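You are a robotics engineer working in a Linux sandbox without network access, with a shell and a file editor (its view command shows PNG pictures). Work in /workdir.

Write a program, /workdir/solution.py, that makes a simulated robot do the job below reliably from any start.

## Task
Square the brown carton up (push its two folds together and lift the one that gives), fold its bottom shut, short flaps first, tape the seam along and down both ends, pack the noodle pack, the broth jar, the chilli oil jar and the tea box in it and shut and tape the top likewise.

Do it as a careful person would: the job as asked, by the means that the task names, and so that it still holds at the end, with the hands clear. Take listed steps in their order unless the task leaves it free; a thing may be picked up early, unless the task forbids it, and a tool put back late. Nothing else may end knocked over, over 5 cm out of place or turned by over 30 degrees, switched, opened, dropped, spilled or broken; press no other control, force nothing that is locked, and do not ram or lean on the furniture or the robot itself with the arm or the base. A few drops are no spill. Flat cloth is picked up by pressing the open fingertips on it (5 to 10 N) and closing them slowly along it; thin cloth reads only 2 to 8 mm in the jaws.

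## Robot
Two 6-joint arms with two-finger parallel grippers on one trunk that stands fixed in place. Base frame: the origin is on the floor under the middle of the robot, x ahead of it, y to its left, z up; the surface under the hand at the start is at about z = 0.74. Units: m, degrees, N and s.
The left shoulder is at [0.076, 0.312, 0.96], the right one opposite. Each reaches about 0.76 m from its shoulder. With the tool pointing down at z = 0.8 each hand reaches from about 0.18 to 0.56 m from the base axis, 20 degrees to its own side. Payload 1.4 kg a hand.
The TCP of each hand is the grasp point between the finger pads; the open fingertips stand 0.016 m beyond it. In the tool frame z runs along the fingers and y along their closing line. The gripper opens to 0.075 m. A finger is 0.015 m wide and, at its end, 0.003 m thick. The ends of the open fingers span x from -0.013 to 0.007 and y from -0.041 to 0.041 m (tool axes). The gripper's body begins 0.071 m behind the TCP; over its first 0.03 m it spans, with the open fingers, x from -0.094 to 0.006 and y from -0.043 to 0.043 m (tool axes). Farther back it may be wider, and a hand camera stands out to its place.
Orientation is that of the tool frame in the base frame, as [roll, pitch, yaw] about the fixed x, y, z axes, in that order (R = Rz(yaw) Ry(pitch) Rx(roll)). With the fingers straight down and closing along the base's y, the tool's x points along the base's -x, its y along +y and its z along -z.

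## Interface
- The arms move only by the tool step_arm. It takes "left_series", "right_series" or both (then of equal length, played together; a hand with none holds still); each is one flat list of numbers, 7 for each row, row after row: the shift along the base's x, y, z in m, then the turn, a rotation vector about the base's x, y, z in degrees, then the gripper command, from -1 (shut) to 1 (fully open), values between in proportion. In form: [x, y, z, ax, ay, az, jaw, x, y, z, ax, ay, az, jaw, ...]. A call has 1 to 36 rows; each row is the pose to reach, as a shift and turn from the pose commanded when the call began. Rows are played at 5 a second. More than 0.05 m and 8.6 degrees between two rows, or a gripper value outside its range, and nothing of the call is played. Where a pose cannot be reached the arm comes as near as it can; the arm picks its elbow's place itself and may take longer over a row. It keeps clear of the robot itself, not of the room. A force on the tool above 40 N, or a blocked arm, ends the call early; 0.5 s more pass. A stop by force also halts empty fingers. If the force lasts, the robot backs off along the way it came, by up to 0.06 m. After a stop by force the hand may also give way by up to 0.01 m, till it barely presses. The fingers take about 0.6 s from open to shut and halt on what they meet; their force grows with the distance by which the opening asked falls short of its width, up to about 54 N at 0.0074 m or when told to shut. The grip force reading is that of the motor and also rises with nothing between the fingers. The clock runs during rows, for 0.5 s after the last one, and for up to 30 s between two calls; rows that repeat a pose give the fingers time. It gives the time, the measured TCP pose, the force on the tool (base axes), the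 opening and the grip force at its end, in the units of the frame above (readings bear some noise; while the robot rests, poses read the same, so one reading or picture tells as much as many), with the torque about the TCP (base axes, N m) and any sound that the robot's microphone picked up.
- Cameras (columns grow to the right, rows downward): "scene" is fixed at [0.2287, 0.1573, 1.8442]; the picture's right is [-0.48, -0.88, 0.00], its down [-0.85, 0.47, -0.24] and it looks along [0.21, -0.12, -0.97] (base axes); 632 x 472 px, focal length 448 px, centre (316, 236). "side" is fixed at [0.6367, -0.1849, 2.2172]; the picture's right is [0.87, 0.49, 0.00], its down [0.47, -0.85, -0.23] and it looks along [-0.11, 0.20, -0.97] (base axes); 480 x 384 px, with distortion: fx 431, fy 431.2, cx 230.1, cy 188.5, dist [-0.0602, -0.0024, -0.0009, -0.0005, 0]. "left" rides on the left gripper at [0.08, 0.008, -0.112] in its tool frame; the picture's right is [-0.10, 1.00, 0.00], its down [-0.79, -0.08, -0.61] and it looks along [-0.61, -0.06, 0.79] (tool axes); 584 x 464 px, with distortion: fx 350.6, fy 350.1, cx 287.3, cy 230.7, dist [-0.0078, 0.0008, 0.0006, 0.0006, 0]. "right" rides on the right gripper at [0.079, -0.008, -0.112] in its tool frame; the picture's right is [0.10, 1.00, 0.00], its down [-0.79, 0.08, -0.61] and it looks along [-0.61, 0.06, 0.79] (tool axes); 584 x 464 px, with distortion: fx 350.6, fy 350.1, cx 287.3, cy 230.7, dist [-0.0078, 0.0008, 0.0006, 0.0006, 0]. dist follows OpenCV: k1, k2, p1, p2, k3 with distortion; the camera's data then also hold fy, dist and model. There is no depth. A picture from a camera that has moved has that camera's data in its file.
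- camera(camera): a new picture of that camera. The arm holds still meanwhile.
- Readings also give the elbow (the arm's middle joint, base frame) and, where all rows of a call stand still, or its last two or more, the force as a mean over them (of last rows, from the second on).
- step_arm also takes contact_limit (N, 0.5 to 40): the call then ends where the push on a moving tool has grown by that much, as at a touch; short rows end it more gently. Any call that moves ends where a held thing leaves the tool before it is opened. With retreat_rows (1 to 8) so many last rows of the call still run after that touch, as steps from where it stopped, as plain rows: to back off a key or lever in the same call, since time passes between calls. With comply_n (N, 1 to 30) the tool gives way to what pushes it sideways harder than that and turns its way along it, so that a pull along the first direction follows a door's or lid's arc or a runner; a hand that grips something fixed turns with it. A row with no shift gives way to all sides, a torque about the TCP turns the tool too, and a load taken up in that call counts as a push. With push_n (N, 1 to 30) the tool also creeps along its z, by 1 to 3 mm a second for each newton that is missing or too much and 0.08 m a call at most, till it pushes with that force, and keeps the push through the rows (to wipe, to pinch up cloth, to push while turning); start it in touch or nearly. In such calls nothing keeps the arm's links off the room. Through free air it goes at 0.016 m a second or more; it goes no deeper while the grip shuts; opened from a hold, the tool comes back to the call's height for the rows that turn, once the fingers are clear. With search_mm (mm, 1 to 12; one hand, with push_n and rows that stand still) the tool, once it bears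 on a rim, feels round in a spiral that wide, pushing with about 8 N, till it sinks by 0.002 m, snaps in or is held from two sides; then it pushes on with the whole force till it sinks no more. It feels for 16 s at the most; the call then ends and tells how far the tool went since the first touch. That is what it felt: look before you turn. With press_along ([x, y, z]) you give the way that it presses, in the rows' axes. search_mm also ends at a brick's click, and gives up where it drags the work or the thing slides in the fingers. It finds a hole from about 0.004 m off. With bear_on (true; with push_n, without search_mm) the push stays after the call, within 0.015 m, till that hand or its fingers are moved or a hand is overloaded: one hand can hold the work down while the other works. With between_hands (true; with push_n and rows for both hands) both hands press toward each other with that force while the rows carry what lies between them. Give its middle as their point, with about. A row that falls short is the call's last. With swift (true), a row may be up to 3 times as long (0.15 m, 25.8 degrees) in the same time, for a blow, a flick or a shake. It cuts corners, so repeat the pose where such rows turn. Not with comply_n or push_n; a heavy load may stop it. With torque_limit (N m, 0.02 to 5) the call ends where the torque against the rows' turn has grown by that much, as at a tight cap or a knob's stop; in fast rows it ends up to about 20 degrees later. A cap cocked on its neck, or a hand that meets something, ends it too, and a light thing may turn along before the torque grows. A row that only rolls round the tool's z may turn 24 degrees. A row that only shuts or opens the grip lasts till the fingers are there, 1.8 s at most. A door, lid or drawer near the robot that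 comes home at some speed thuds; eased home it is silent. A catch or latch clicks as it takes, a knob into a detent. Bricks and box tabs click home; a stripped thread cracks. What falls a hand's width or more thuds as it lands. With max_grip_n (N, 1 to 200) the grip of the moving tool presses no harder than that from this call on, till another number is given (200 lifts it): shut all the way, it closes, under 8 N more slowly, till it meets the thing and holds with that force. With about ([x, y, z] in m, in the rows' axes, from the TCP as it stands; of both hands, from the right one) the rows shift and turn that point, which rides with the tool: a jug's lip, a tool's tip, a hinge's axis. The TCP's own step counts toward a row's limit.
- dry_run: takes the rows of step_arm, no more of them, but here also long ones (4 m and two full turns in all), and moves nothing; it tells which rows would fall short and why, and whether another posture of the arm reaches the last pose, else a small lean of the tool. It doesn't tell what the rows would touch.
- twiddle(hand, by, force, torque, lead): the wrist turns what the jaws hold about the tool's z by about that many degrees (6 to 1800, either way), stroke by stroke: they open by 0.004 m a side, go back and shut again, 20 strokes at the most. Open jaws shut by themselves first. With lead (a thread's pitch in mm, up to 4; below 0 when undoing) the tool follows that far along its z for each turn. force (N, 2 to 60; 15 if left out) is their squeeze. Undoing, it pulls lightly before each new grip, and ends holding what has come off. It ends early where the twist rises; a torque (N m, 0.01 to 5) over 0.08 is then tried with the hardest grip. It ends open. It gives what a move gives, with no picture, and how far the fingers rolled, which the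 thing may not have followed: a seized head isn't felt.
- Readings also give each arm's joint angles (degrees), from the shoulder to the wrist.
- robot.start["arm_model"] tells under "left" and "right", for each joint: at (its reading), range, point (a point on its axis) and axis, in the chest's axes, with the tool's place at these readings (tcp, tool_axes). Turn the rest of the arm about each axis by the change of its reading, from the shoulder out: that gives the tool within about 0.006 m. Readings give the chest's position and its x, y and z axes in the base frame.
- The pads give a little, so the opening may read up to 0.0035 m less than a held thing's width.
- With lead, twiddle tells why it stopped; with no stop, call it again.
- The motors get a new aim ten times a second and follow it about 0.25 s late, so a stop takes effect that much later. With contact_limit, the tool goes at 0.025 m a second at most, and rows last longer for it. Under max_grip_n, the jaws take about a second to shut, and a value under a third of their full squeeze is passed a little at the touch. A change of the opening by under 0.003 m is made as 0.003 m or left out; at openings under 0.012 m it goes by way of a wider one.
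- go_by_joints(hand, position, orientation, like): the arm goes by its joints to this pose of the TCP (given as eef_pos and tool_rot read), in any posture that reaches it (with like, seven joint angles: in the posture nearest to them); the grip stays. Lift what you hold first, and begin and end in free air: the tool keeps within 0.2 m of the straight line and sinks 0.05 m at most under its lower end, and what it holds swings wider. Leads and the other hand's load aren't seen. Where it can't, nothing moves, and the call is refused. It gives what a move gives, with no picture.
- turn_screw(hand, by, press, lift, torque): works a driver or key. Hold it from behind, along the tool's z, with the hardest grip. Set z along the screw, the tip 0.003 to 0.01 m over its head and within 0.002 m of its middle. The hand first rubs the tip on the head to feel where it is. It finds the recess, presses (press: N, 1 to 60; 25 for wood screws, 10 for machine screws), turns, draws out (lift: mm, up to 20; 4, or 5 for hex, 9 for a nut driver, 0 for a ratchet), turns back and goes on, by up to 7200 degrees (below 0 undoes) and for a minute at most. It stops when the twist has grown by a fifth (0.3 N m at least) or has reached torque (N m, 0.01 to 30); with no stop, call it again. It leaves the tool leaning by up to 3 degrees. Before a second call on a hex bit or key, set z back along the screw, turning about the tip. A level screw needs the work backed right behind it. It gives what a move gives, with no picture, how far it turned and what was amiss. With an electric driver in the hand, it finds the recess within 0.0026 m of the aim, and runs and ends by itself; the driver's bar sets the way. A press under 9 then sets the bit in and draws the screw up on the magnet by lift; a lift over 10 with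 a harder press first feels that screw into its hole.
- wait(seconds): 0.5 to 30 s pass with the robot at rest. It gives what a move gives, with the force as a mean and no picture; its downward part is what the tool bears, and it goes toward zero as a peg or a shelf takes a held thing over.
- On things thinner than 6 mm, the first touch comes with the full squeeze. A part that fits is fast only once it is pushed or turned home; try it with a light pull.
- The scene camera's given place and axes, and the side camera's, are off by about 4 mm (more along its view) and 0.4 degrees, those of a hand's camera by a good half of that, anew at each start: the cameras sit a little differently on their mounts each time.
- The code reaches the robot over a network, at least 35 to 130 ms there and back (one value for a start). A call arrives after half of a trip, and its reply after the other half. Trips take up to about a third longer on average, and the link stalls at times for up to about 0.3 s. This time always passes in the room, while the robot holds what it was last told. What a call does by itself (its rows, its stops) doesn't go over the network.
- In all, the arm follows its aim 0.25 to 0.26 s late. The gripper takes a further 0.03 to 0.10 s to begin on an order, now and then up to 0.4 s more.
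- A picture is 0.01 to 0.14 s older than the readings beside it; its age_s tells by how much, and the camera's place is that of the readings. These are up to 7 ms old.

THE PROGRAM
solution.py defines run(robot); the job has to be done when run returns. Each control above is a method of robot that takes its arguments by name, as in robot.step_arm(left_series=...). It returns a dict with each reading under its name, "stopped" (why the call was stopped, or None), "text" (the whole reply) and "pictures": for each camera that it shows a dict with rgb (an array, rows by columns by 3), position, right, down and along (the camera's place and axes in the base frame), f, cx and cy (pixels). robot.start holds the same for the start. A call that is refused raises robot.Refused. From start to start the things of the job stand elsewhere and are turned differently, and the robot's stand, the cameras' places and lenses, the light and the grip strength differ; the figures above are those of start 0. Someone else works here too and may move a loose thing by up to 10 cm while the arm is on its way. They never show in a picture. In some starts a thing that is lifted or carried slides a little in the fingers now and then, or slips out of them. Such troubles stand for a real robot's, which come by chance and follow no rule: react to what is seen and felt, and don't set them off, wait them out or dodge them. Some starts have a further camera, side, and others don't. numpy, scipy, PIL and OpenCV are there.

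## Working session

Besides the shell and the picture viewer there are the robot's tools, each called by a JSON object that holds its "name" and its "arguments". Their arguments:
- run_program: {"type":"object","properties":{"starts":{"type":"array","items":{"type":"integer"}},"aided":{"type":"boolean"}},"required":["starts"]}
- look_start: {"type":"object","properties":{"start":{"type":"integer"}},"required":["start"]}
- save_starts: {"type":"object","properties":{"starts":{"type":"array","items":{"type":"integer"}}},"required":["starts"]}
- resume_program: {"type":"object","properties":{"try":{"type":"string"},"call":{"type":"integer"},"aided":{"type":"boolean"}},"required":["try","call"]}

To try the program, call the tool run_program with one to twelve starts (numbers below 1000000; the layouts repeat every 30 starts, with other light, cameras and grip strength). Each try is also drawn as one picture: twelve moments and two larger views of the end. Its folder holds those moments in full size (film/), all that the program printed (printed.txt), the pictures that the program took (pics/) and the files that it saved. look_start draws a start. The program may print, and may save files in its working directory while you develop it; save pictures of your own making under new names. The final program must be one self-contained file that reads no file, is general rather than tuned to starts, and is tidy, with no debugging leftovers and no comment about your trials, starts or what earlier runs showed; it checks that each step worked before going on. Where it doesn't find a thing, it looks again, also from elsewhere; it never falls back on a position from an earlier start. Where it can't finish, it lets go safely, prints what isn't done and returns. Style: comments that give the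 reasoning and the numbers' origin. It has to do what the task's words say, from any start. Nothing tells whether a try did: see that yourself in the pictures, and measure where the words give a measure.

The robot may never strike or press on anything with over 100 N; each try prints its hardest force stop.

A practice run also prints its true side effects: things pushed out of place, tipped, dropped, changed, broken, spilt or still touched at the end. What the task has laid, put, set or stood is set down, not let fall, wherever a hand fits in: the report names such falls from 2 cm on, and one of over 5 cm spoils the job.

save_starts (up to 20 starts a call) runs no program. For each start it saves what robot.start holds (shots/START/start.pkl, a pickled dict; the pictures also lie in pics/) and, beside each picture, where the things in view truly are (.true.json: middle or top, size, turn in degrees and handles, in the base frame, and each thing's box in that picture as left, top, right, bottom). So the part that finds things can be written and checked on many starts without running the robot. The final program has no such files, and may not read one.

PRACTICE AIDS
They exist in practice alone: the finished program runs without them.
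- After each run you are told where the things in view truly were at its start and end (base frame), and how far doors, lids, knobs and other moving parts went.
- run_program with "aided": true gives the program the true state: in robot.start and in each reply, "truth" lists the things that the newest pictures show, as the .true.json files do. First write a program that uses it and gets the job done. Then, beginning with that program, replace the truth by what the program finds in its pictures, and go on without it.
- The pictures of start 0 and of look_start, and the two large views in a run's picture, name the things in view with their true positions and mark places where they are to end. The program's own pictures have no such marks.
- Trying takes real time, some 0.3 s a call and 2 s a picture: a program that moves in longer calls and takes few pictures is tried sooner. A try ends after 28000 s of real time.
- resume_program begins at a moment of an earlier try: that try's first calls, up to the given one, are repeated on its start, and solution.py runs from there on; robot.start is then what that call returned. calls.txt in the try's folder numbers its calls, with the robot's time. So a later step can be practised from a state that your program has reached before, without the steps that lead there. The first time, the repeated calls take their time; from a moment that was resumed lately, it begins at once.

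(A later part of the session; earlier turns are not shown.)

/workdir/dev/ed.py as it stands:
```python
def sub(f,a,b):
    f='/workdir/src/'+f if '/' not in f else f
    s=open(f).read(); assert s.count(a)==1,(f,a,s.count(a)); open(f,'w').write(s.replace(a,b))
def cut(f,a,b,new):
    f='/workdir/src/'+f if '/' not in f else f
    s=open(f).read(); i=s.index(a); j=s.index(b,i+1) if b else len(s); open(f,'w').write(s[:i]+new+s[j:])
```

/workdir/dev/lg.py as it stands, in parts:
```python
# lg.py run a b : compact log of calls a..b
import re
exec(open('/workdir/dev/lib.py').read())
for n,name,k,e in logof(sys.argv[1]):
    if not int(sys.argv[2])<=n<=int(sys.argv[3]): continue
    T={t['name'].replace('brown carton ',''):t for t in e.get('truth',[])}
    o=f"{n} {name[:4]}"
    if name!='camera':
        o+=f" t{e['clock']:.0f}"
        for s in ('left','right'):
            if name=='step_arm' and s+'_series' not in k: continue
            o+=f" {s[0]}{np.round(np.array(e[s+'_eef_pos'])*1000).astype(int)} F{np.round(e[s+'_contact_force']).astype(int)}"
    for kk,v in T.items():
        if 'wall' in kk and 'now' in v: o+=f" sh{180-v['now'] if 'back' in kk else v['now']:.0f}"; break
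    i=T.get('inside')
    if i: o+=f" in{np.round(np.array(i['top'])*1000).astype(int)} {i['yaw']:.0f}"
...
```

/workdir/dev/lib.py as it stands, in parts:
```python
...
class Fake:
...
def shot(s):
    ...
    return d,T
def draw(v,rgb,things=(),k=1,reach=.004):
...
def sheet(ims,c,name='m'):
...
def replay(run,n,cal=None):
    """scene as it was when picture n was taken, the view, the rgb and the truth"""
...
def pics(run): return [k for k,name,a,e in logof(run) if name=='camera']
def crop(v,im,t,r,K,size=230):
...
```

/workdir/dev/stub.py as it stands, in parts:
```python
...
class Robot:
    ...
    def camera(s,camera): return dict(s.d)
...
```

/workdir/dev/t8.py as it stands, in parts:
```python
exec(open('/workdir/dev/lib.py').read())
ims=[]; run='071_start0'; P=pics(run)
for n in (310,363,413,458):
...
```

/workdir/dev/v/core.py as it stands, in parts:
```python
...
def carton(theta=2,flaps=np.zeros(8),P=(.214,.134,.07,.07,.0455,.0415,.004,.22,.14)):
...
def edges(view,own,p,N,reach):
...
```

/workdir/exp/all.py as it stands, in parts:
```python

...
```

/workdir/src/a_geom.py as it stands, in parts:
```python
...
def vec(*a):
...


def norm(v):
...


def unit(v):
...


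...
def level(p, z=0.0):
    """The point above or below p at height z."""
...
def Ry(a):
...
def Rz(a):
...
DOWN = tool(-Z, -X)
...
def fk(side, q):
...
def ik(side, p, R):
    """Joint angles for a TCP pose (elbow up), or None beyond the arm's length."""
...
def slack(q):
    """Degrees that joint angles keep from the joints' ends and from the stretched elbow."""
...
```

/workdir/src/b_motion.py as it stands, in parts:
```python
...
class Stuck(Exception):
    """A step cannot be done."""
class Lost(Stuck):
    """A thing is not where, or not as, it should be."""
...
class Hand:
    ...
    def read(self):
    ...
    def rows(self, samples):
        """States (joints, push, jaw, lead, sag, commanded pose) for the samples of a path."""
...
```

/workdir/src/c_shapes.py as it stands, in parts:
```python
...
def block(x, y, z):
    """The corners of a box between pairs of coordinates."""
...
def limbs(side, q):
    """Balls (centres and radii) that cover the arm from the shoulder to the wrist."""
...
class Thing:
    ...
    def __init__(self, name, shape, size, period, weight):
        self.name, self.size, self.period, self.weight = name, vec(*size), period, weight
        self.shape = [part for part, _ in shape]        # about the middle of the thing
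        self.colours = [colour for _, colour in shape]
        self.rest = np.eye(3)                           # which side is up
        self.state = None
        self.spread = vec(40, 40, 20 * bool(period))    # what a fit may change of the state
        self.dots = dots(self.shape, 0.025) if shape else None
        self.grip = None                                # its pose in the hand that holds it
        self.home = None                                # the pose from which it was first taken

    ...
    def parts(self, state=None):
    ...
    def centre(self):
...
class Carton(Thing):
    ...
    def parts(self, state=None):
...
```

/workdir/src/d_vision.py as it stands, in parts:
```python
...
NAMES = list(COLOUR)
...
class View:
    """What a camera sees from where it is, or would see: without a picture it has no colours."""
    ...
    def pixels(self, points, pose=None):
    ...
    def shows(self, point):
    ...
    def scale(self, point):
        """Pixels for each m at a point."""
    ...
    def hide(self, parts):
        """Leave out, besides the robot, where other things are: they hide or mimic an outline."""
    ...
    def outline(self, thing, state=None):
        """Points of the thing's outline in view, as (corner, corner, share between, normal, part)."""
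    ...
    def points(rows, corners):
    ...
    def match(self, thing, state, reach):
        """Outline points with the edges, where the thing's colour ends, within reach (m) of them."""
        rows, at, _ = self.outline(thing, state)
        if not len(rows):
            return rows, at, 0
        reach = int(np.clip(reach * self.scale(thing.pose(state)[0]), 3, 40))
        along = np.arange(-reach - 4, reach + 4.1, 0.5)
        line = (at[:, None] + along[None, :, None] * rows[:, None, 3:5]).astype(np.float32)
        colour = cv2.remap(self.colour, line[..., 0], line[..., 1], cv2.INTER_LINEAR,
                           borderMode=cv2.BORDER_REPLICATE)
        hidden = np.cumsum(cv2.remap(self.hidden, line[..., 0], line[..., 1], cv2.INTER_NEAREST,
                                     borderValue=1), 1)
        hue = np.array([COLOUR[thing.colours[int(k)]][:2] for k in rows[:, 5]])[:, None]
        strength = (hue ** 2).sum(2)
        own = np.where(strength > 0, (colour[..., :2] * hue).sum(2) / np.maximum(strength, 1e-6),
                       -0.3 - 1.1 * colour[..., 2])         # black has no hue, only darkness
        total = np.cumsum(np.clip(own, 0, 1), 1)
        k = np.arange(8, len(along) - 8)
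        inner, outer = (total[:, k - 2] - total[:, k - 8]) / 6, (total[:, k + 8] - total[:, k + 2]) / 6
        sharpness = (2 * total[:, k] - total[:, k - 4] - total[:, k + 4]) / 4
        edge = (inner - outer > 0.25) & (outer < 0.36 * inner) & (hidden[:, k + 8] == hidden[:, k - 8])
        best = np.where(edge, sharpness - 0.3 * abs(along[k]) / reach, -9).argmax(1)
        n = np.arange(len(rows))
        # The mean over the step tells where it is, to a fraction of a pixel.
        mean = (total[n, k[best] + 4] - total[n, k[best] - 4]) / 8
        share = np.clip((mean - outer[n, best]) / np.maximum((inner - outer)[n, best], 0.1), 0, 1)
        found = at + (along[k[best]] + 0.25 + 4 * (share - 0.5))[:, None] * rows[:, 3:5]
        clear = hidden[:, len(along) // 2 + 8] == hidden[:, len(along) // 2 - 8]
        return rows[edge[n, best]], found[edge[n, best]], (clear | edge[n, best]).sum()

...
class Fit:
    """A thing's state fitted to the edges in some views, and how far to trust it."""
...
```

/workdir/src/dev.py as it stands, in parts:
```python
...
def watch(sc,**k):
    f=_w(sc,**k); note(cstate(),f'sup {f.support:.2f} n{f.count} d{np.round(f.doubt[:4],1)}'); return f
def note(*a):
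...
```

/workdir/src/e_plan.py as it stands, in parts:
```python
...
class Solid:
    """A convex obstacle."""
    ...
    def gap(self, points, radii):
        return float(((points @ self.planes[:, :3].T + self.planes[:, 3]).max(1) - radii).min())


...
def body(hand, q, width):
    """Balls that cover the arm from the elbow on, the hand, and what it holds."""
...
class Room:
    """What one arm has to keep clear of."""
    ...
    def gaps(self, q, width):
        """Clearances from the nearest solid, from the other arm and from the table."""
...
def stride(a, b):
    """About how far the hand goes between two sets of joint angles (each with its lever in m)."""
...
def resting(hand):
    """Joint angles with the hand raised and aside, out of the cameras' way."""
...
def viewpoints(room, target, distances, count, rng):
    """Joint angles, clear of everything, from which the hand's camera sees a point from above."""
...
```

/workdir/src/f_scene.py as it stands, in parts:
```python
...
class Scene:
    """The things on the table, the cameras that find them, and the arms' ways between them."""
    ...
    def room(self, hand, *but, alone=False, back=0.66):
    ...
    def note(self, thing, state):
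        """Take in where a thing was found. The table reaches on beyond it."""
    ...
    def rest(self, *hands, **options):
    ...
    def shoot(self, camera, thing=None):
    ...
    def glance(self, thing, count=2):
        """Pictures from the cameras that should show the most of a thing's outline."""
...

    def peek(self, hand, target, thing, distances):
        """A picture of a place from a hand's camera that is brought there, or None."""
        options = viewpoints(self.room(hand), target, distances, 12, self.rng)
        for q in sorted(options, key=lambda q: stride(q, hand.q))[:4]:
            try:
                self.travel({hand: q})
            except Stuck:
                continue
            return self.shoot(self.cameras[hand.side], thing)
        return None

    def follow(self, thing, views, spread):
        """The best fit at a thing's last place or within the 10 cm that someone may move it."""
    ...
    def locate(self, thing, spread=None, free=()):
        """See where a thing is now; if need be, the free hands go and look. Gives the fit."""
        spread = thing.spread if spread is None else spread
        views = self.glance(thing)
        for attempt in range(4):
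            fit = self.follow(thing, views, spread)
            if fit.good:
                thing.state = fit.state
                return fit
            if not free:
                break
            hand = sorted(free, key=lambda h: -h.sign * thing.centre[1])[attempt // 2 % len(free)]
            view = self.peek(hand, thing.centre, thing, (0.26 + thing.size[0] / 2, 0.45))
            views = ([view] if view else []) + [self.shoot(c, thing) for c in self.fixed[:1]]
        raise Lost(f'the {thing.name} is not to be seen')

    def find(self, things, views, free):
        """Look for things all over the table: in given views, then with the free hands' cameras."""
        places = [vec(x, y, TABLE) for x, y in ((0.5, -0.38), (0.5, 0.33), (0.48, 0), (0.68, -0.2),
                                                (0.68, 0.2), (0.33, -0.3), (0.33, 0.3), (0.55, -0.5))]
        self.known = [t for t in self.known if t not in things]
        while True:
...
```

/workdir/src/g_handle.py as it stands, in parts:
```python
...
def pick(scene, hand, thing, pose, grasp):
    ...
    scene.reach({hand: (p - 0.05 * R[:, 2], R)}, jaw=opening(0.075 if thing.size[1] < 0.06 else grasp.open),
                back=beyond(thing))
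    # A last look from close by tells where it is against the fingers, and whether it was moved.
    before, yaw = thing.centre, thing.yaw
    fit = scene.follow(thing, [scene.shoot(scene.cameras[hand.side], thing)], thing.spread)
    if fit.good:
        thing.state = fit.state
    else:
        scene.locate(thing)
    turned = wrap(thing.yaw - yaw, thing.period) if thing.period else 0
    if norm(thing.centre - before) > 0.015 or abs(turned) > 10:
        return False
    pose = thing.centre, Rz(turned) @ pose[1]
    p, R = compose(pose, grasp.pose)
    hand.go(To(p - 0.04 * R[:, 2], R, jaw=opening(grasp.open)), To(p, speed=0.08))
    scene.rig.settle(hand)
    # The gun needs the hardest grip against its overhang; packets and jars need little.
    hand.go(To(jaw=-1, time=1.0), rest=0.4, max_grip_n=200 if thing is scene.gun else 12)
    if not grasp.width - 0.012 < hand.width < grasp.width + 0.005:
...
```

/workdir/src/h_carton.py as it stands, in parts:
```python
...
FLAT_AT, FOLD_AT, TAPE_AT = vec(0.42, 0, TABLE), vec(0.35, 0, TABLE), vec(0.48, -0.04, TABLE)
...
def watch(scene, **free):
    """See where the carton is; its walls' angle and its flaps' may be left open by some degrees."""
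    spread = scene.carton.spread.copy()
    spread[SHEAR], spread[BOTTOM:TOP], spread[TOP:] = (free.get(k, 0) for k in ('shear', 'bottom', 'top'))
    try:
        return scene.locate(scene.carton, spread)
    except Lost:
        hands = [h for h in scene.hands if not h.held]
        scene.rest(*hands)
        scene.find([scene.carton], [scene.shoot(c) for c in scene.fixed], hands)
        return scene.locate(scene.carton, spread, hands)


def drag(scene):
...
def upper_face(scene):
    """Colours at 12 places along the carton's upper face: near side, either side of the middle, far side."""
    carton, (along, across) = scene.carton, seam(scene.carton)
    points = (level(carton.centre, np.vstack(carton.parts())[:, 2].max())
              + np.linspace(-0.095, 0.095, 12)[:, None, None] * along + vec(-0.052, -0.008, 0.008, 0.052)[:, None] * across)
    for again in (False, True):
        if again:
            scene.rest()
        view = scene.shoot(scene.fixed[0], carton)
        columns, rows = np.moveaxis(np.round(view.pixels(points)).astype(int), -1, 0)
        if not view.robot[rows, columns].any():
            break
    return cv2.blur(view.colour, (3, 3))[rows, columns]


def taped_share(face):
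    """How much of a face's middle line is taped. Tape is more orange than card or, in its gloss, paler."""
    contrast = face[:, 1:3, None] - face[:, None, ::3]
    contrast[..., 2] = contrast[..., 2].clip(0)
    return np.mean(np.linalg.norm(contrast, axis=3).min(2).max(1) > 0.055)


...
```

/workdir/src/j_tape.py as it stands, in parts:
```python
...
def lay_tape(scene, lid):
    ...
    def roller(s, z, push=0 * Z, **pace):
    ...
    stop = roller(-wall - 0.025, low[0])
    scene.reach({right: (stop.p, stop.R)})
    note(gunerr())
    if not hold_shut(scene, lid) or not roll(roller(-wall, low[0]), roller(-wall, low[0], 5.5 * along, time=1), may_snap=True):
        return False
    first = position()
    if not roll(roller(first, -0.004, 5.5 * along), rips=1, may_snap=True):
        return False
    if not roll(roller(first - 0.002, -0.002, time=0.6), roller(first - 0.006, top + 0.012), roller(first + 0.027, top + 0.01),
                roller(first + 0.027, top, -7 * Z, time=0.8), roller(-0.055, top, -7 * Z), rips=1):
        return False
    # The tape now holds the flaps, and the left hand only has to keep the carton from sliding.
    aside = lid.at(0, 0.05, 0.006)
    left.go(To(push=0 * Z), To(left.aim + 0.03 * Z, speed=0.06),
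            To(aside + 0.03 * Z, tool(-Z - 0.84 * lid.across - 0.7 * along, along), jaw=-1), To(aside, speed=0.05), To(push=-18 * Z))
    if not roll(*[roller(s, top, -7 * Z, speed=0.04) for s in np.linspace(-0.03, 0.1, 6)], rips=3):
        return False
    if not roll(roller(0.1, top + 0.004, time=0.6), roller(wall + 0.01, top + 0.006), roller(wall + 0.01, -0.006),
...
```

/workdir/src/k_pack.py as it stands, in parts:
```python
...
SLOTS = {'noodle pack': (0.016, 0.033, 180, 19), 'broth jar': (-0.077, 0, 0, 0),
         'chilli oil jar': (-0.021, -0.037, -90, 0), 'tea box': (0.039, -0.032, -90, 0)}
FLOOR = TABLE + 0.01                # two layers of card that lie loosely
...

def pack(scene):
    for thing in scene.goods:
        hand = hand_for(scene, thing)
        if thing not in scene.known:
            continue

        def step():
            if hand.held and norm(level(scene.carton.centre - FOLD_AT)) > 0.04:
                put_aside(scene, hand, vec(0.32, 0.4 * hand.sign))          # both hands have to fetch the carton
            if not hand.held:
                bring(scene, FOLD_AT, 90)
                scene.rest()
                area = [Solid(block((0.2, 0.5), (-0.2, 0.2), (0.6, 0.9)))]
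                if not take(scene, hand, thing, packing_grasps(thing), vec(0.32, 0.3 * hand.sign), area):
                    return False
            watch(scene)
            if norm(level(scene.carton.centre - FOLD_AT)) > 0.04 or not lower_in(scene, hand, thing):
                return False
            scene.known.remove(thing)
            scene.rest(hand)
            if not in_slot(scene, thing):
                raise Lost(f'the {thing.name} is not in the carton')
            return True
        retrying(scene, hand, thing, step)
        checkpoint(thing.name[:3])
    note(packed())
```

View /workdir/dev/img/m.png

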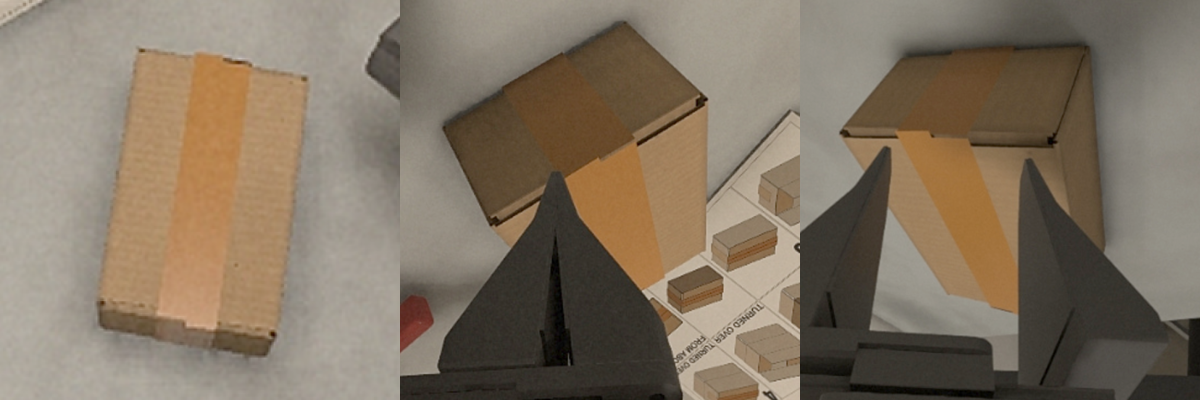

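```bash
cd /workdir; python3 - <<'E'
exec(open('/workdir/dev/lib.py').read())
ims=[]
for n in (85,):
    sc,v,rgb,T=replay('075_start1',n); t=sc.goods[2]; v.hide(sc.parts(t))
    im=draw(v,rgb,[t],2); ims.append(crop(v,im,t,.07,2,400))
for n in (368,369):
    sc,v,rgb,T=replay('075_start2',n); K=3; sc.rest=lambda *a:None
    im=cv2.resize((255*(rgb[:,:,::-1]/255.)**.7).astype(np.uint8),None,fx=K,fy=K,interpolation=cv2.INTER_CUBIC)
    ims.append(crop(v,im,sc.carton,.19,K,400))
    sc.shoot=lambda *a:v; f=upper_face(sc); print(v.camera.name,np.round(f[::3],2).reshape(4,-1))
sheet(ims,3)
E
sed -n 300,345p src/d_vision.py
```

```text
            # Neighbouring outline points err alike, so four of them count as one.
            weight = 0.25 / (1 + r ** 2)
            information[np.ix_(used, used)] += J.T @ (weight[:, None] * J)
            gradient[used] += J.T @ (weight * r)
        covariance = np.linalg.inv(information)
        x = x - covariance @ gradient
    return x, covariance


class Fit:
    """A thing's state fitted to the edges in some views, and how far to trust it."""

    def __init__(self, thing, views, state, spread, reaches=(0.016, 0.008, 0.004, 0.003)):
        free = np.flatnonzero(spread)
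        # What calibration leaves shifts a whole picture: 2 pixels on a hand, half of one if fixed.
        drift = np.repeat([2.0 if v.camera.hand else 0.5 for v in views], 2)
        x = np.zeros(len(free) + len(drift))

        def changed(x):
            new = state.copy()
            new[free] += x[:len(free)] * spread[free]
            return new

        def misses(x):
            corners = np.vstack(thing.parts(changed(x)))
            shifts = (x[len(free):] * drift).reshape(-1, 2)
            return np.concatenate([v.misses(m, corners) + m[0][:, 3:5] @ s
                                   for v, m, s in zip(views, matches, shifts)]) / noise
        for reach in reaches:
            matches = [v.match(thing, changed(x), reach) for v in views]
            noise = np.concatenate([np.full(len(m[0]), max(0.7, reach * v.scale(thing.pose(state)[0]) / 5))
                                    for v, m in zip(views, matches)])
            x, covariance = robust_fit([(misses, np.arange(len(x)))], x)
        self.state, self.matches = changed(x), matches
        self.doubt = np.zeros(len(state))
        self.doubt[free] = np.sqrt(np.diag(covariance))[:len(free)] * spread[free]
        self.count = int((abs(misses(x)) < 2).sum())
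        self.support = self.count / max(1, sum(m[2] for m in matches))

    @property
    def good(self):
        """Half of the outline in view lies on edges, and that fixes the place to a few mm."""
        return self.support > 0.5 and self.count >= 15 and self.doubt[:2].max() < 4 and self.doubt[2] < 6


def calibrate(carton, views):Traceback (most recent call last):
  File "<stdin>", line 7, in <module>
  File "<string>", line 28, in replay
IndexError: list index out of range
```

View /workdir/dev/img/m.png

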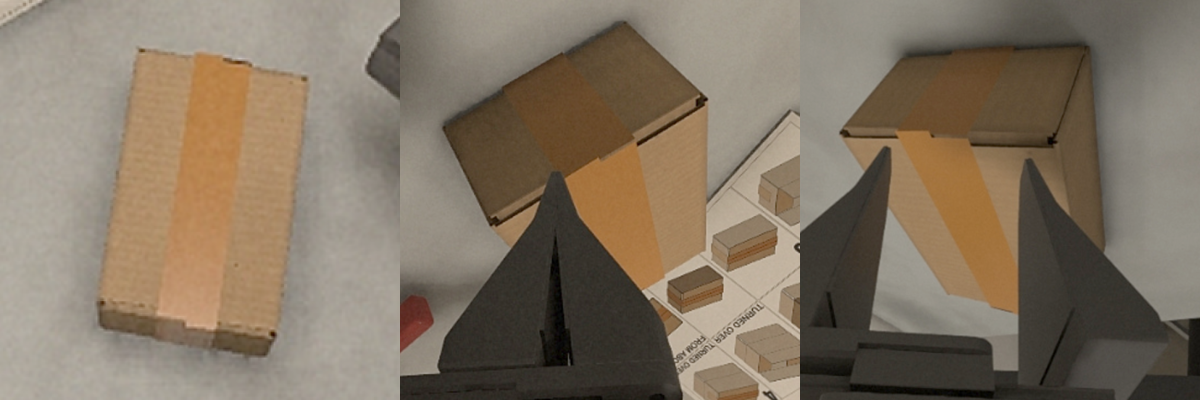

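```bash
cd /workdir; python3 - <<'E'
exec(open('/workdir/dev/lib.py').read())
ims=[]
for n in (85,):
    sc,v,rgb,T=replay('075_start1',n); t=sc.goods[2]; v.hide(sc.parts(t))
    im=draw(v,rgb,[t],2); ims.append(crop(v,im,t,.07,2,400))
for n in [k for k in pics('075_start2') if 360<k<=369][-2:]:
    sc,v,rgb,T=replay('075_start2',n); K=3; sc.rest=lambda *a:None
    im=cv2.resize((255*(rgb[:,:,::-1]/255.)**.7).astype(np.uint8),None,fx=K,fy=K,interpolation=cv2.INTER_CUBIC)
    ims.append(crop(v,im,sc.carton,.19,K,400))
    sc.shoot=lambda *a:v; f=upper_face(sc); print(n,v.camera.name,np.round(f[::3],2).reshape(4,-1))
sheet(ims,3)
E
```

```text
366 scene [[ 0.03 -0.03  0.65  0.03 -0.03  0.66  0.04 -0.03  0.64  0.03 -0.02  0.63]
 [ 0.04 -0.01  0.46  0.03 -0.02  0.63  0.03 -0.02  0.63  0.04 -0.01  0.44]
 [ 0.04 -0.01  0.55  0.04  0.01  0.29  0.05  0.03  0.22  0.05  0.03  0.21]
 [ 0.04  0.05  0.16  0.06  0.02  0.19  0.05  0.03  0.19  0.06  0.01  0.21]]
369 scene [[ 0.03 -0.02  0.65  0.04 -0.03  0.66  0.03 -0.03  0.65  0.03 -0.03  0.62]
 [ 0.04 -0.02  0.47  0.03 -0.02  0.62  0.02 -0.01  0.62  0.04 -0.01  0.45]
 [ 0.05 -0.01  0.56  0.04  0.01  0.32  0.05  0.02  0.2   0.04  0.04  0.21]
 [ 0.05  0.05  0.16  0.05  0.04  0.18  0.05  0.03  0.2   0.05  0.04  0.2 ]]
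```

View /workdir/dev/img/m.png

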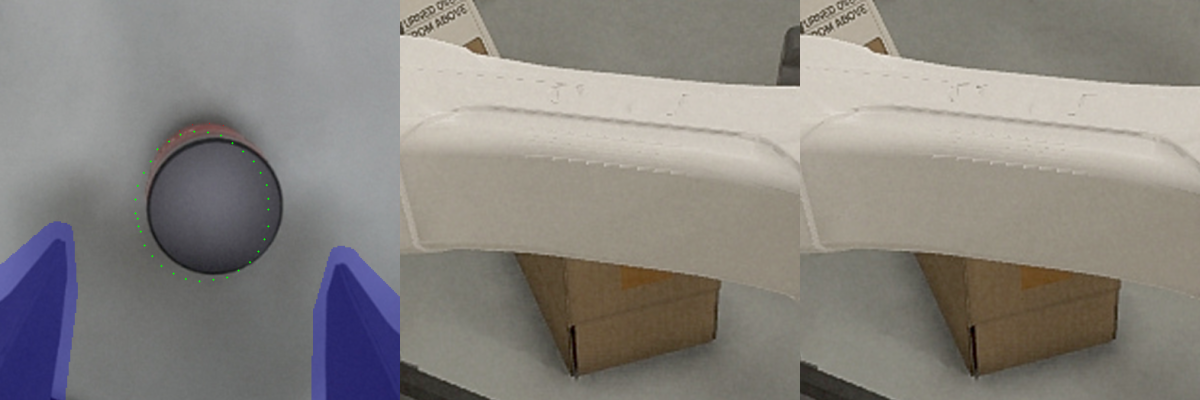

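```bash
cd /workdir; python3 - <<'E'
exec(open('/workdir/dev/lib.py').read())
for s in range(30):
    d,T=shot(s); sc=Scene(Fake(d)); o=f'{s}'
    for h in sc.hands:
        p,R=fk(h.side,resting(h)); sc.rig.reading={**sc.rig.reading,h.side+'_eef_pos':p,h.side+'_tool_rot':Rotation.from_matrix(R).as_euler('xyz',degrees=True)}; h.error[0]=1e-6
    for c in sc.fixed:
        v=View(c,sc.hands); o+=f' {c.name[:2]}{np.round(c.place,2).tolist()} {v.scale(FOLD_AT)/1000:.2f}'
        for at in (FOLD_AT,TAPE_AT):
            P=at+block(np.linspace(-.1,.1,5),np.linspace(-.1,.1,5),(0.02,.09,.16)); o+=f' {np.mean([v.shows(p) for p in P]):.2f}'
    print(o)
E
```

```text
0 sc[0.23, 0.16, 1.84] 0.40 1.00 1.00 si[0.64, -0.18, 2.22] 0.29 1.00 1.00
1 sc[0.79, 0.55, 1.7] 0.39 1.00 1.00 si[0.24, 0.07, 1.87] 0.38 1.00 1.00
2 sc[-0.01, 0.57, 1.5] 0.54 0.24 0.11 si[0.36, -0.06, 1.81] 0.41 1.00 1.00
3 sc[0.31, 0.14, 1.81] 0.50 1.00 1.00
4 sc[0.1, -0.46, 1.64] 0.60 0.91 0.91 si[0.1, -0.1, 2.15] 0.35 1.00 1.00
5 sc[0.74, 0.61, 1.65] 0.44 1.00 1.00 si[0.26, -0.19, 1.82] 0.25 1.00 1.00
6 sc[0.78, 0.42, 1.52] 0.45 1.00 1.00 si[0.23, -0.15, 1.78] 0.35 1.00 1.00
7 sc[-0.02, -0.61, 1.41] 0.69 0.56 0.39 si[0.06, 0.08, 2.08] 0.37 1.00 1.00
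8 sc[0.82, -0.61, 1.5] 0.46 1.00 1.00 si[0.18, -0.01, 1.81] 0.39 1.00 1.00
9 sc[0.33, -0.54, 1.54] 0.53 0.64 0.88 si[0.29, 0.12, 1.81] 0.31 1.00 1.00
10 sc[0.12, -0.46, 1.65] 0.42 0.95 0.97 si[-0.15, 0.65, 1.23] 0.46 0.24 0.63
11 sc[0.7, -0.41, 1.62] 0.53 1.00 1.00 si[0.18, 0.26, 1.74] 0.43 1.00 1.00
12 sc[0.34, -0.62, 1.61] 0.42 0.55 0.89 si[0.12, 0.21, 1.82] 0.33 1.00 1.00
13 sc[-0.03, -0.46, 1.6] 0.50 0.45 0.43 si[0.26, 0.01, 1.85] 0.33 1.00 1.00
14 sc[0.16, -0.45, 1.7] 0.62 1.00 1.00 si[-0.21, 0.63, 1.28] 0.44 0.16 0.24
15 sc[0.13, 0.62, 1.42] 0.64 0.21 0.04 si[0.33, -0.0, 1.75] 0.41 1.00 1.00
16 sc[0.77, 0.53, 1.59] 0.40 1.00 1.00 si[0.17, -0.15, 1.85] 0.36 1.00 1.00
17 sc[0.23, -0.08, 1.85] 0.46 1.00 1.00 si[0.73, 0.21, 2.19] 0.33 1.00 1.00
18 sc[0.78, 0.65, 1.52] 0.43 1.00 1.00 si[-0.28, 0.66, 1.14] 0.45 0.24 0.17
19 sc[0.32, 0.56, 1.65] 0.49 0.84 1.00 si[0.12, -0.02, 1.78] 0.39 1.00 1.00
20 sc[0.23, 0.62, 1.58] 0.46 0.09 0.45 si[-0.19, 0.64, 1.12] 0.45 0.17 0.40
21 sc[0.63, 0.48, 1.54] 0.51 1.00 1.00 si[0.27, -0.11, 1.77] 0.38 1.00 1.00
22 sc[-0.06, -0.37, 1.65] 0.62 1.00 0.96 si[0.7, -0.13, 2.16] 0.34 1.00 1.00
23 sc[0.83, 0.52, 1.55] 0.45 1.00 1.00 si[0.24, 0.13, 1.77] 0.37 1.00 1.00
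24 sc[0.1, 0.12, 1.83] 0.55 1.00 1.00 si[0.79, 0.08, 1.83] 0.36 1.00 1.00
25 sc[0.11, 0.62, 1.64] 0.40 0.12 0.40 si[0.31, 0.12, 1.89] 0.44 1.00 1.00
26 sc[0.8, 0.6, 1.36] 0.53 1.00 1.00 si[0.33, 0.06, 1.8] 0.35 1.00 1.00
27 sc[0.79, -0.56, 1.52] 0.45 1.00 1.00 si[0.34, -0.08, 1.82] 0.33 1.00 1.00
28 sc[0.34, 0.66, 1.69] 0.42 0.65 1.00 si[0.02, 0.02, 2.17] 0.34 1.00 1.00
29 sc[-0.25, 0.68, 1.15] 0.59 0.25 0.27 si[0.37, 0.05, 1.85] 0.34 1.00 1.00
```

```bash
cd /workdir; cat > dev/rest.py <<'E'
exec(open('/workdir/dev/lib.py').read())
d,T=shot(0); sc=Scene(Fake(d)); h=sc.left; room=Room(h,[],None,[-.55,.55],.66)
C=[]
for x,y,z,pitch,yaw in itertools.product((.16,.22,.3,.4,.5),(.3,.39,.46),(.93,1.03,1.15,1.3,1.45),(20,-10,-45,-80),(0,20)):
    q=ik('left',vec(x,y,z),Rz(yaw)@Ry(pitch)@DOWN)
    if slack(q)<8 or (room.gaps(q,.075)<(.025,0,.12)).any(): continue
    P,r=body(h,q,.075)
    if (P[:,1]-r).min()<.2: continue
    C.append((q,(x,y,z,pitch,yaw)))
print(len(C), np.round(resting(h)))
P=np.vstack([at+block(np.linspace(-.1,.1,5),np.linspace(-.1,.1,5),(0.02,.09,.16)) for at in (FOLD_AT,TAPE_AT)])
def vis(eye,q):
    B,r=body(h,q,.075); c,rr=limbs('left',q); B=np.vstack([B[::6],B[:20],c]); r=np.r_[r[::6]+.01,r[:20],rr]
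    D=P-eye; D/=np.linalg.norm(D,axis=1)[:,None]; E=B-eye; t=D@E.T
    return np.mean((((E**2).sum(1)-t**2)>r**2).all(1))
eyes=[]
for s in range(30):
    for c in Scene(Fake(shot(s)[0])).fixed: eyes+=[c.place,c.place*vec(1,-1,1)]
V=np.array([[vis(e,q) for q,_ in C] for e in eyes]); base=np.array([vis(e,resting(h)) for e in eyes])
cur=base.copy()
for k in range(3):
    j=np.maximum(V,cur[:,None]).mean(0).argmax(); cur=np.maximum(cur,V[:,j]); print(C[j][1],np.round(C[j][0]),np.round(np.sort(cur)[:14],2))
print(np.round(np.sort(base)[:14],2)); j=V.mean(0).argmax(); print('single',C[j][1],np.round(C[j][0]),np.round(np.sort(V[:,j])[:14],2))
for j in np.argsort(-V.mean(0))[:8]: print(C[j][1],np.round(C[j][0]),round(V[:,j].mean(),3))
print(base.mean())
E
python3 dev/rest.py
```

```text
0 [-21.  -2.  94.  78.  90.  -1.]Traceback (most recent call last):
  File "/workdir/dev/rest.py", line 22, in <module>
    j=np.maximum(V,cur[:,None]).mean(0).argmax(); cur=np.maximum(cur,V[:,j]); print(C[j][1],np.round(C[j][0]),np.round(np.sort(cur)[:14],2))
ValueError: attempt to get argmax of an empty sequence
```

{"name": "save_starts", "arguments": {"starts": [30,31,32,33,50,55,60,62,80,90]}}

```text
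shots/30: start.pkl, pics/000_scene.true.json, pics/000_right.true.json, pics/000_left.true.json, pics/000_side.true.json
shots/31: start.pkl, pics/000_scene.true.json, pics/000_right.true.json, pics/000_left.true.json, pics/000_side.true.json
shots/32: start.pkl, pics/000_scene.true.json, pics/000_right.true.json, pics/000_left.true.json, pics/000_side.true.json
shots/33: start.pkl, pics/000_scene.true.json, pics/000_right.true.json, pics/000_left.true.json, pics/000_side.true.json
shots/50: start.pkl, pics/000_scene.true.json, pics/000_right.true.json, pics/000_left.true.json, pics/000_side.true.json
shots/55: start.pkl, pics/000_scene.true.json, pics/000_right.true.json, pics/000_left.true.json, pics/000_side.true.json
shots/60: start.pkl, pics/000_scene.true.json, pics/000_right.true.json, pics/000_left.true.json, pics/000_side.true.json
shots/62: start.pkl, pics/000_scene.true.json, pics/000_right.true.json, pics/000_left.true.json, pics/000_side.true.json
shots/80: start.pkl, pics/000_scene.true.json, pics/000_right.true.json, pics/000_left.true.json, pics/000_side.true.json
shots/90: start.pkl, pics/000_scene.true.json, pics/000_right.true.json, pics/000_left.true.json, pics/000_side.true.json
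```

```bash
cd /workdir; sed -i 's/(.025,0,.12)/(.025,0,.1)/' dev/rest.py; python3 dev/rest.py; python3 - <<'E'
exec(open('/workdir/dev/lib.py').read())
for s in (30,31,32,33,50,55,60,62,80,90):
    print(s,[np.round(c.place,2).tolist() for c in Scene(Fake(shot(s)[0])).fixed])
E
```

```text
87 [-21.  -2.  94.  78.  90.  -1.]
(0.22, 0.3, 1.3, -80, 0) [ -0. -44.  79.  64.  90.   0.] [0.31 0.43 0.51 0.66 0.76 0.81 0.89 0.95 0.97 0.98 0.99 1.   1.   1.  ]
(0.4, 0.39, 1.03, -80, 0) [-26. -29. 150. -20.  64.  -5.] [0.31 0.43 0.51 0.76 0.81 0.95 0.99 0.99 0.99 1.   1.   1.   1.   1.  ]
(0.22, 0.3, 1.15, -80, 0) [ -0. -72. 126.  46.  90.   0.] [0.35 0.47 0.55 0.76 0.84 0.95 0.99 0.99 0.99 1.   1.   1.   1.   1.  ]
[0.29 0.29 0.3  0.3  0.3  0.33 0.35 0.37 0.51 0.66 0.75 0.83 0.83 0.85]
single (0.22, 0.3, 1.15, -80, 0) [ -0. -72. 126.  46.  90.   0.] [0.35 0.47 0.55 0.55 0.69 0.71 0.75 0.84 0.87 0.91 0.94 0.97 0.97 0.99]
(0.22, 0.3, 1.15, -80, 0) [ -0. -72. 126.  46.  90.   0.] 0.971
(0.4, 0.39, 1.03, -80, 0) [-26. -29. 150. -20.  64.  -5.] 0.968
(0.22, 0.3, 1.3, -80, 0) [ -0. -44.  79.  64.  90.   0.] 0.966
(0.4, 0.39, 1.03, -80, 20) [-11. -32. 151. -20.  99.   2.] 0.961
(0.3, 0.3, 1.15, -80, 0) [ -0. -58. 129.  28.  90.   0.] 0.958
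(0.22, 0.3, 1.15, -45, 0) [ -0. -39.  95.  79.  90.   0.] 0.957
(0.4, 0.39, 0.93, -45, 0) [-20.  -8. 133.  12.  76. -14.] 0.954
(0.3, 0.3, 1.15, -80, 20) [ 30. -52. 128.  29. 139.  12.] 0.954
0.9395480225988702
30 [[0.24, -0.01, 1.85], [0.67, -0.35, 2.17]]
31 [[-0.05, 0.58, 1.53], [0.22, -0.1, 1.86]]
32 [[0.21, -0.52, 1.57], [0.31, 0.28, 1.78]]
33 [[0.81, 0.56, 1.49], [-0.1, 0.62, 1.12]]
50 [[0.24, 0.66, 1.62], [0.3, 0.06, 1.8]]
55 [[0.12, -0.36, 1.67], [0.18, 0.18, 2.14]]
60 [[0.34, -0.29, 1.79], [0.26, 0.26, 2.14]]
62 [[0.18, -0.53, 1.54], [0.35, 0.17, 1.8]]
80 [[0.02, 0.03, 1.5], [0.56, 0.05, 1.84]]
90 [[0.1, -0.48, 1.63], [-0.15, 0.57, 1.2]]
```

```bash
cd /workdir; awk '/== stood/,/== shorts/' runs/075_start2/notes.txt | sed -E 's/ +/ /g' | cut -c1-170 | tail -9; for s in 0 1 5; do python3 dev/lg.py 062_start$s 0 400 | grep -E "wait" | tail -1;  python3 dev/lg.py 062_start$s 0 400 | grep -E "lb=" | tail -1 | cut -c1-200; done
```

```text
[-0.9 2.1 -1.2] [-4.4 3.1 -4.4] [-0.1 -1.4 -2.9] [ 1.9 -3.2 -1.4] 87 in [0.346, 0.004, 0.896] -87.0 lb=107 rb=100
[-0.3 1.8 -1.9] [-3.5 1. 0.9] [-0.2 -1.5 -2.2] [-1.2 -3.1 -2.2] 87 in [0.346, 0.004, 0.896] -87.0 lb=119 rb=120
[-0.2 2.3 -1.2] [-0.8 -0.1 -0.7] [ 0.1 -1.8 -1.9] [-1.8 -0.7 -0.5] 87 in [0.346, 0.004, 0.896] -87.0 lb=136 rb=133
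[-0. 2.4 -0.9] [-1.5 0.4 -0.2] [ 0.2 -2.1 -1.6] [-1. -0.2 -0.1] 87 in [0.347, 0.005, 0.896] -87.0 lb=150 rb=147
[-0.1 2.3 -1. ] [0.9 0.5 0.9] [ 0.3 -2.2 -1.2] [-0.8 -1. -0.4] 87 in [0.347, 0.005, 0.896] -87.0 lb=155 rb=154
15:3/3 29:3/3 44:3/3 56:4/4 68:4/5 84:3/4 101:3/3 117:3/3 132:3/3 146:3/3 153:3/3
(175) bottom up [349, 3, -89, 89, 0, 5, 1, 1, 0, 0, 0, 0] shear 87 in [0.347, 0.005, 0.896] -87.0 lb=162 rb=162
(178) bottom up [347, -2, -87, 90, 2, 88, 0, 91, 0, 0, 0, 0] shear 87 in [0.347, 0.005, 0.896] -87.0 lb=106 rb=106 sup 0.81 n274 d[0.8 0.4 0.2 0. ]
== shorts call 178 t=358 cpu=20
142 wait t323 l[360 85 866] F[-3 -1 4] r[345 -90 862] F[-2 0 1] sh91 in[350 -5 896] -96 bb=-4 lb=163 rb=164
167 step t373 r[483 -149 948] F[7 2 1] sh87 in[468 -163 896] -12 fb=24 lb=98 rb=99
238 wait t461 l[353 99 862] F[2 -6 6] r[339 -101 860] F[-1 4 3] sh90 in[348 1 896] -94 bb=-3 lb=162 rb=163
264 step t512 r[494 -141 952] F[9 2 2] sh87 in[469 -142 896] -9 fb=27 lb=98 rb=99
157 wait t335 l[320 103 862] F[1 -4 5] r[370 -89 864] F[-2 4 4] sh86 in[341 3 896] -88 bb=-5 lb=163 rb=163
185 step t383 r[452 -94 1019] F[-1 0 -4] sh87 in[460 -67 896] -26 bb=50 fb=53 lb=99 rb=99
```

```bash
cd /workdir; python3 - <<'E'
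exec(open('/workdir/dev/ed.py').read())
sub('d_vision.py','''        own = np.where(strength > 0, (colour[..., :2] * hue).sum(2) / np.maximum(strength, 1e-6),
                       -0.3 - 1.1 * colour[..., 2])         # black has no hue, only darkness
''','''        # Black has no hue, and where it mirrors the light it is not much darker than what is beside it.
        darkness = colour[..., 2].max(1, keepdims=True).clip(max=0.1) - colour[..., 2]
        own = np.where(strength > 0, (colour[..., :2] * hue).sum(2) / np.maximum(strength, 1e-6), 1.6 * darkness - 0.15)
''')
sub('e_plan.py','''        return float(((points @ self.planes[:, :3].T + self.planes[:, 3]).max(1) - radii).min())
''','''        return float((self.heights(points).max(1) - radii).min())

    def heights(self, points):
        return points @ self.planes[:, :3].T + self.planes[:, 3]

    def hides(self, points, eye):
        """For each point, whether the line from it to an eye passes through the solid."""
        here, there = self.heights(points), self.heights(eye)
        cuts = here / (here - there + 1e-12)
        return np.where(here > there, cuts, 0).max(-1).clip(0) < np.where(here < there, cuts, 1).min(-1)
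''')
sub('f_scene.py','''    def peek(self, hand, target, thing, distances):
        """A picture of a place from a hand's camera that is brought there, or None."""
        options = viewpoints(self.room(hand), target, distances, 12, self.rng)
        for q in sorted(options, key=lambda q: stride(q, hand.q))[:4]:
''','''    def peek(self, hand, target, thing, distances, merit=None):
        """A picture of a place from a hand's camera that is brought there, or None."""
        options = viewpoints(self.room(hand), target, distances, 60 if merit else 12, self.rng)
        camera = self.cameras[hand.side]
        for q in sorted(options, key=lambda q: stride(q, hand.q) - (merit(View(camera, self.hands, q)) if merit else 0))[:4]:
''')
sub('f_scene.py','''            return self.shoot(self.cameras[hand.side], thing)
        return None
''','''            return self.shoot(camera, thing)
        return None

    def sight(self, rows, share):
        """Colours and their names at rows of points on or in the carton, for the rows that show from above.

        If no camera shows a share of them, the hands make way, and then one of them goes and looks.
        """
        solids, middle = [Solid(part) for part in self.carton.parts()], rows.mean((0, 1))

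        def seen(view):
            return np.array([unit(view.eye - middle)[2] > 0.85 and all(map(view.shows, row))
                             and not any(s.hides(row, view.eye).any() for s in solids) for row in rows])

        def merit(view):
            return 9 * seen(view).mean() + unit(view.eye - middle)[2]
        for again in (False, True):
            if again:
                self.rest()
            best = max((View(camera, self.hands) for camera in self.cameras.values()), key=merit)
            if seen(best).mean() >= share:
                view = self.shoot(best.camera, self.carton)
                break
        else:
            view = self.peek(self.left, middle, self.carton, (0.28, 0.42), merit)
            self.rest(self.left)
            if not view or not seen(view).any():
                raise Stuck('no camera shows the carton from above')
        columns, lines = np.moveaxis(np.round(view.pixels(rows[seen(view)])).astype(int), -1, 0)
        note('sight', view.camera.name, seen(view).mean())
        return cv2.blur(view.colour, (3, 3))[lines, columns], view.names[lines, columns]
''')
cut('h_carton.py',"    points = (level(carton.centre, np.vstack","def taped_share",'''    middle = level(carton.centre, np.vstack(carton.parts())[:, 2].max() + 0.001)
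    return scene.sight(middle + np.linspace(-0.095, 0.095, 12)[:, None, None] * along
                       + vec(-0.052, -0.008, 0.008, 0.052)[:, None] * across, 0.9)[0]


''')
cut('k_pack.py',"    view = scene.shoot(scene.fixed[0]","def pack(",'''    names = scene.sight(points[:, None], 0.4)[1]
    note('in slot', thing.name, np.mean(names == NAMES.index('card')))
    return np.mean(names == NAMES.index('card')) < 0.75


''')
sub('g_handle.py','''    else:
        scene.locate(thing)
    turned''','''    elif norm(thing.missed - before) > 0.01:        # else it has been found here again since
        thing.missed = before
        scene.locate(thing)
    turned''')
sub('c_shapes.py','''        self.home = None ''','''        self.missed = np.zeros(3)                       # where a close look last failed to show it
        self.home = None ''')
sub('j_tape.py',"roller(first - 0.006, top + 0.012), roller(first + 0.027, top + 0.01),","roller(first - 0.006, top + 0.024), roller(first + 0.027, top + 0.022),")
sub('j_tape.py',"roller(first + 0.027, top, -7 * Z, time=0.8)","roller(first + 0.027, top, -7 * Z, time=1.2)")
sub('h_carton.py','''    try:
        return scene.locate(scene.carton, spread)
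    except Lost:
        hands = [h for h in scene.hands if not h.held]
        scene.rest(*hands)
''','''    hands = [h for h in scene.hands if not h.held]
    try:
        return scene.locate(scene.carton, spread, hands)
    except Lost:
        scene.rest(*hands)
''')
cut('f_scene.py',"        views = self.glance(thing)\n","        raise Lost(f'the {thing.name} is not to be seen')",'''        views = self.glance(thing)
        for attempt in range(6):
            fit = self.follow(thing, views, spread)
            # A small part of its outline may be taken for the wrong edges.
            if fit.good and (not free or attempt > 1 or sum(v.outline(thing, fit.state)[2] for v in views) > 0.55):
                thing.state = fit.state
                return fit
            if not free or attempt == 5:
                break
            if attempt == 0:
                self.rest(*free)
                views = self.glance(thing)
                continue
            hand = sorted(free, key=lambda h: -h.sign * thing.centre[1])[(attempt - 1) // 2 % len(free)]
            view = self.peek(hand, thing.centre, thing, (0.26 + thing.size[0] / 2, 0.45), lambda v: v.outline(thing)[2])
            self.rest(hand)
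            views = ([view] if view else []) + [self.shoot(c, thing) for c in self.fixed]
''')
E
python3 - <<'E'
exec(open('/workdir/dev/lib.py').read())
for run in ('075_start0','075_start1','075_start2','075_start3','071_start0'):
  for n in pics(run):
    sc,v,rgb,T=replay(run,n); t=sc.goods[2]
    if t in sc.known and not t.grip and 'chilli oil jar' in T and v.shows(t.centre) and (v.camera.hand or n%5==0) and n<100+400*(run[2]=='1'):
        v.hide(sc.parts(t)); f=Fit(t,[v],t.state,t.spread); print(run[-1],n,v.camera.name[:2],np.round(f.state[:2]-1000*vec(*T['chilli oil jar']['centre'][:2])).astype(int),f'{f.support:.2f}',f.count,end=' | ')
E
```

```text
0 67 ri [0 4] 0.74 14 | 0 68 ri [0 4] 0.74 14 | 1 16 le [-9 11] 0.26 10 | 1 18 le [-9 11] 0.19 8 | 1 20 le [-1  7] 0.83 24 | 1 25 ri [-13   2] 0.02 1 | 1 29 ri [-19  -2] 0.65 15 | 1 41 ri [-22  -8] 0.54 14 | 1 45 si [0 1] 0.57 20 | 1 51 ri [ 6 -7] 0.76 16 | 1 85 ri [ 2 -5] 0.56 19 | 1 86 ri [ 2 -5] 0.59 20 | 1 90 si [ 3 -1] 0.54 19 | 1 94 ri [ 2 -5] 0.62 21 | 1 95 ri [ 2 -5] 0.62 21 | 2 12 le [-6 23] 0.20 6 | 2 16 le [ 1 -1] 0.00 0 | 2 37 ri [15 -8] 0.91 30 | 2 92 ri [4 4] 0.45 17 | 2 93 ri [5 4] 0.45 17 | 2 99 ri [ 9 -1] 0.88 37 | 3 4 le [-3 -5] 0.57 25 | 3 7 le [-17   7] 0.47 20 | 3 10 le [21 -9] 0.81 35 | 3 12 le [ 31 -11] 1.00 20 | 3 17 le [ 2 11] 0.67 26 | 3 19 le [-13  17] 0.35 9 | 3 31 ri [-4 19] 0.91 32 | 3 33 ri [-7 20] 0.93 28 | 3 35 ri [ 8 18] 0.82 33 | 3 37 ri [12 17] 0.47 20 | 3 40 ri [5 8] 0.21 9 | 3 43 ri [23 17] 0.59 26 | 3 45 sc [-1  4] 0.62 25 | 3 95 sc [-3  0] 0.62 25 | 0 310 sc [-1  3] 0.82 27 | 0 370 ri [-2 -6] 0.79 26 | 0 387 ri [-2 -3] 0.82 33 | 
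```

```bash
cd /workdir; cat > dev/t8.py <<'E'
exec(open('/workdir/dev/lib.py').read())
ims=[]
for run,n in (('075_start0',67),('075_start1',85),('075_start2',92),('075_start2',99),('071_start0',370),('071_start0',387),('075_start1',90),('075_start3',95)):
    sc,v,rgb,T=replay(run,n); t=sc.goods[2]
    v.hide(sc.parts(t)); f=Fit(t,[v],t.state,t.spread); print(run[-1],n,v.camera.name[:2],np.round(f.state[:2]-1000*vec(*T['chilli oil jar']['centre'][:2])).astype(int),f'{f.support:.2f}',f.count,end=' | ')
    t.state=f.state; ims.append(crop(v,draw(v,rgb,[t],3),t,.05,3,240))
sheet(ims,4)
E
python3 dev/t8.py
```

```text
0 67 ri [0 4] 0.74 14 | 1 85 ri [ 2 -5] 0.56 19 | 2 92 ri [4 4] 0.45 17 | 2 99 ri [ 9 -1] 0.88 37 | 0 370 ri [-2 -6] 0.79 26 | 0 387 ri [-2 -3] 0.82 33 | 1 90 si [ 3 -1] 0.54 19 | 3 95 sc [-3  0] 0.62 25 | 
```

View /workdir/dev/img/m.png

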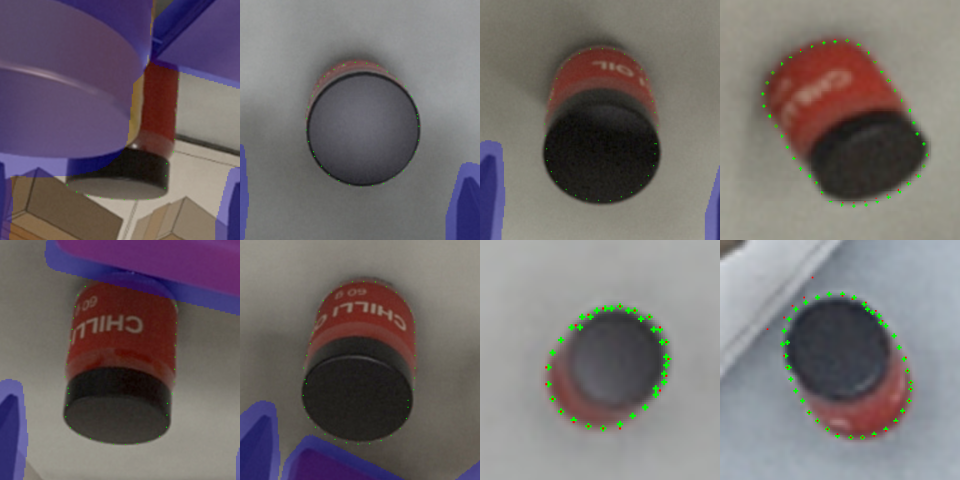

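```bash
cd /workdir; python3 - <<'E'
exec(open('/workdir/dev/ed.py').read())
sub('d_vision.py','''        own = np.where(strength > 0, (colour[..., :2] * hue).sum(2) / np.maximum(strength, 1e-6), 1.6 * darkness - 0.15)
''','''        own = (colour[..., :2] * hue).sum(2) / np.maximum(strength, 1e-6)
        if 'black' in thing.colours:
            own = np.maximum(own, 1.6 * darkness - 0.15)
''')
E
for r in 0.89 0.93 0.97; do sed -i -E "s/diameter \* 0\.[0-9]+\), lid/diameter * $r), lid/" src/c_shapes.py; python3 dev/t8.py; echo; done
```

```text
0 67 ri [-1  4] 0.89 17 | 1 85 ri [ 2 -5] 0.79 27 | 2 92 ri [3 5] 0.58 22 | 2 99 ri [ 5 -2] 0.95 40 | 0 370 ri [-3 -6] 0.85 28 | 0 387 ri [-2  0] 0.85 34 | 1 90 si [ 4 -2] 1.00 35 | 3 95 sc [-4  0] 0.89 34 | 
0 67 ri [-2  3] 0.89 17 | 1 85 ri [ 3 -5] 0.73 27 | 2 92 ri [4 5] 0.84 32 | 2 99 ri [ 5 -2] 1.00 44 | 0 370 ri [-2 -5] 0.88 30 | 0 387 ri [-2  0] 0.85 35 | 1 90 si [ 3 -1] 1.00 34 | 3 95 sc [-5  0] 0.92 36 | 
0 67 ri [-2  3] 0.81 17 | 1 85 ri [ 4 -6] 0.72 26 | 2 92 ri [4 4] 0.95 37 | 2 99 ri [ 6 -2] 1.00 44 | 0 370 ri [-2 -6] 0.91 30 | 0 387 ri [-2 -1] 0.76 32 | 1 90 si [ 2 -1] 1.00 34 | 3 95 sc [-5  0] 0.88 37 | 
```

```bash
cd /workdir; sed -i -E "s/diameter \* 0\.[0-9]+\), lid/diameter * 0.94), lid/" src/c_shapes.py; ./mk all.py
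```

```text
(no output)
```

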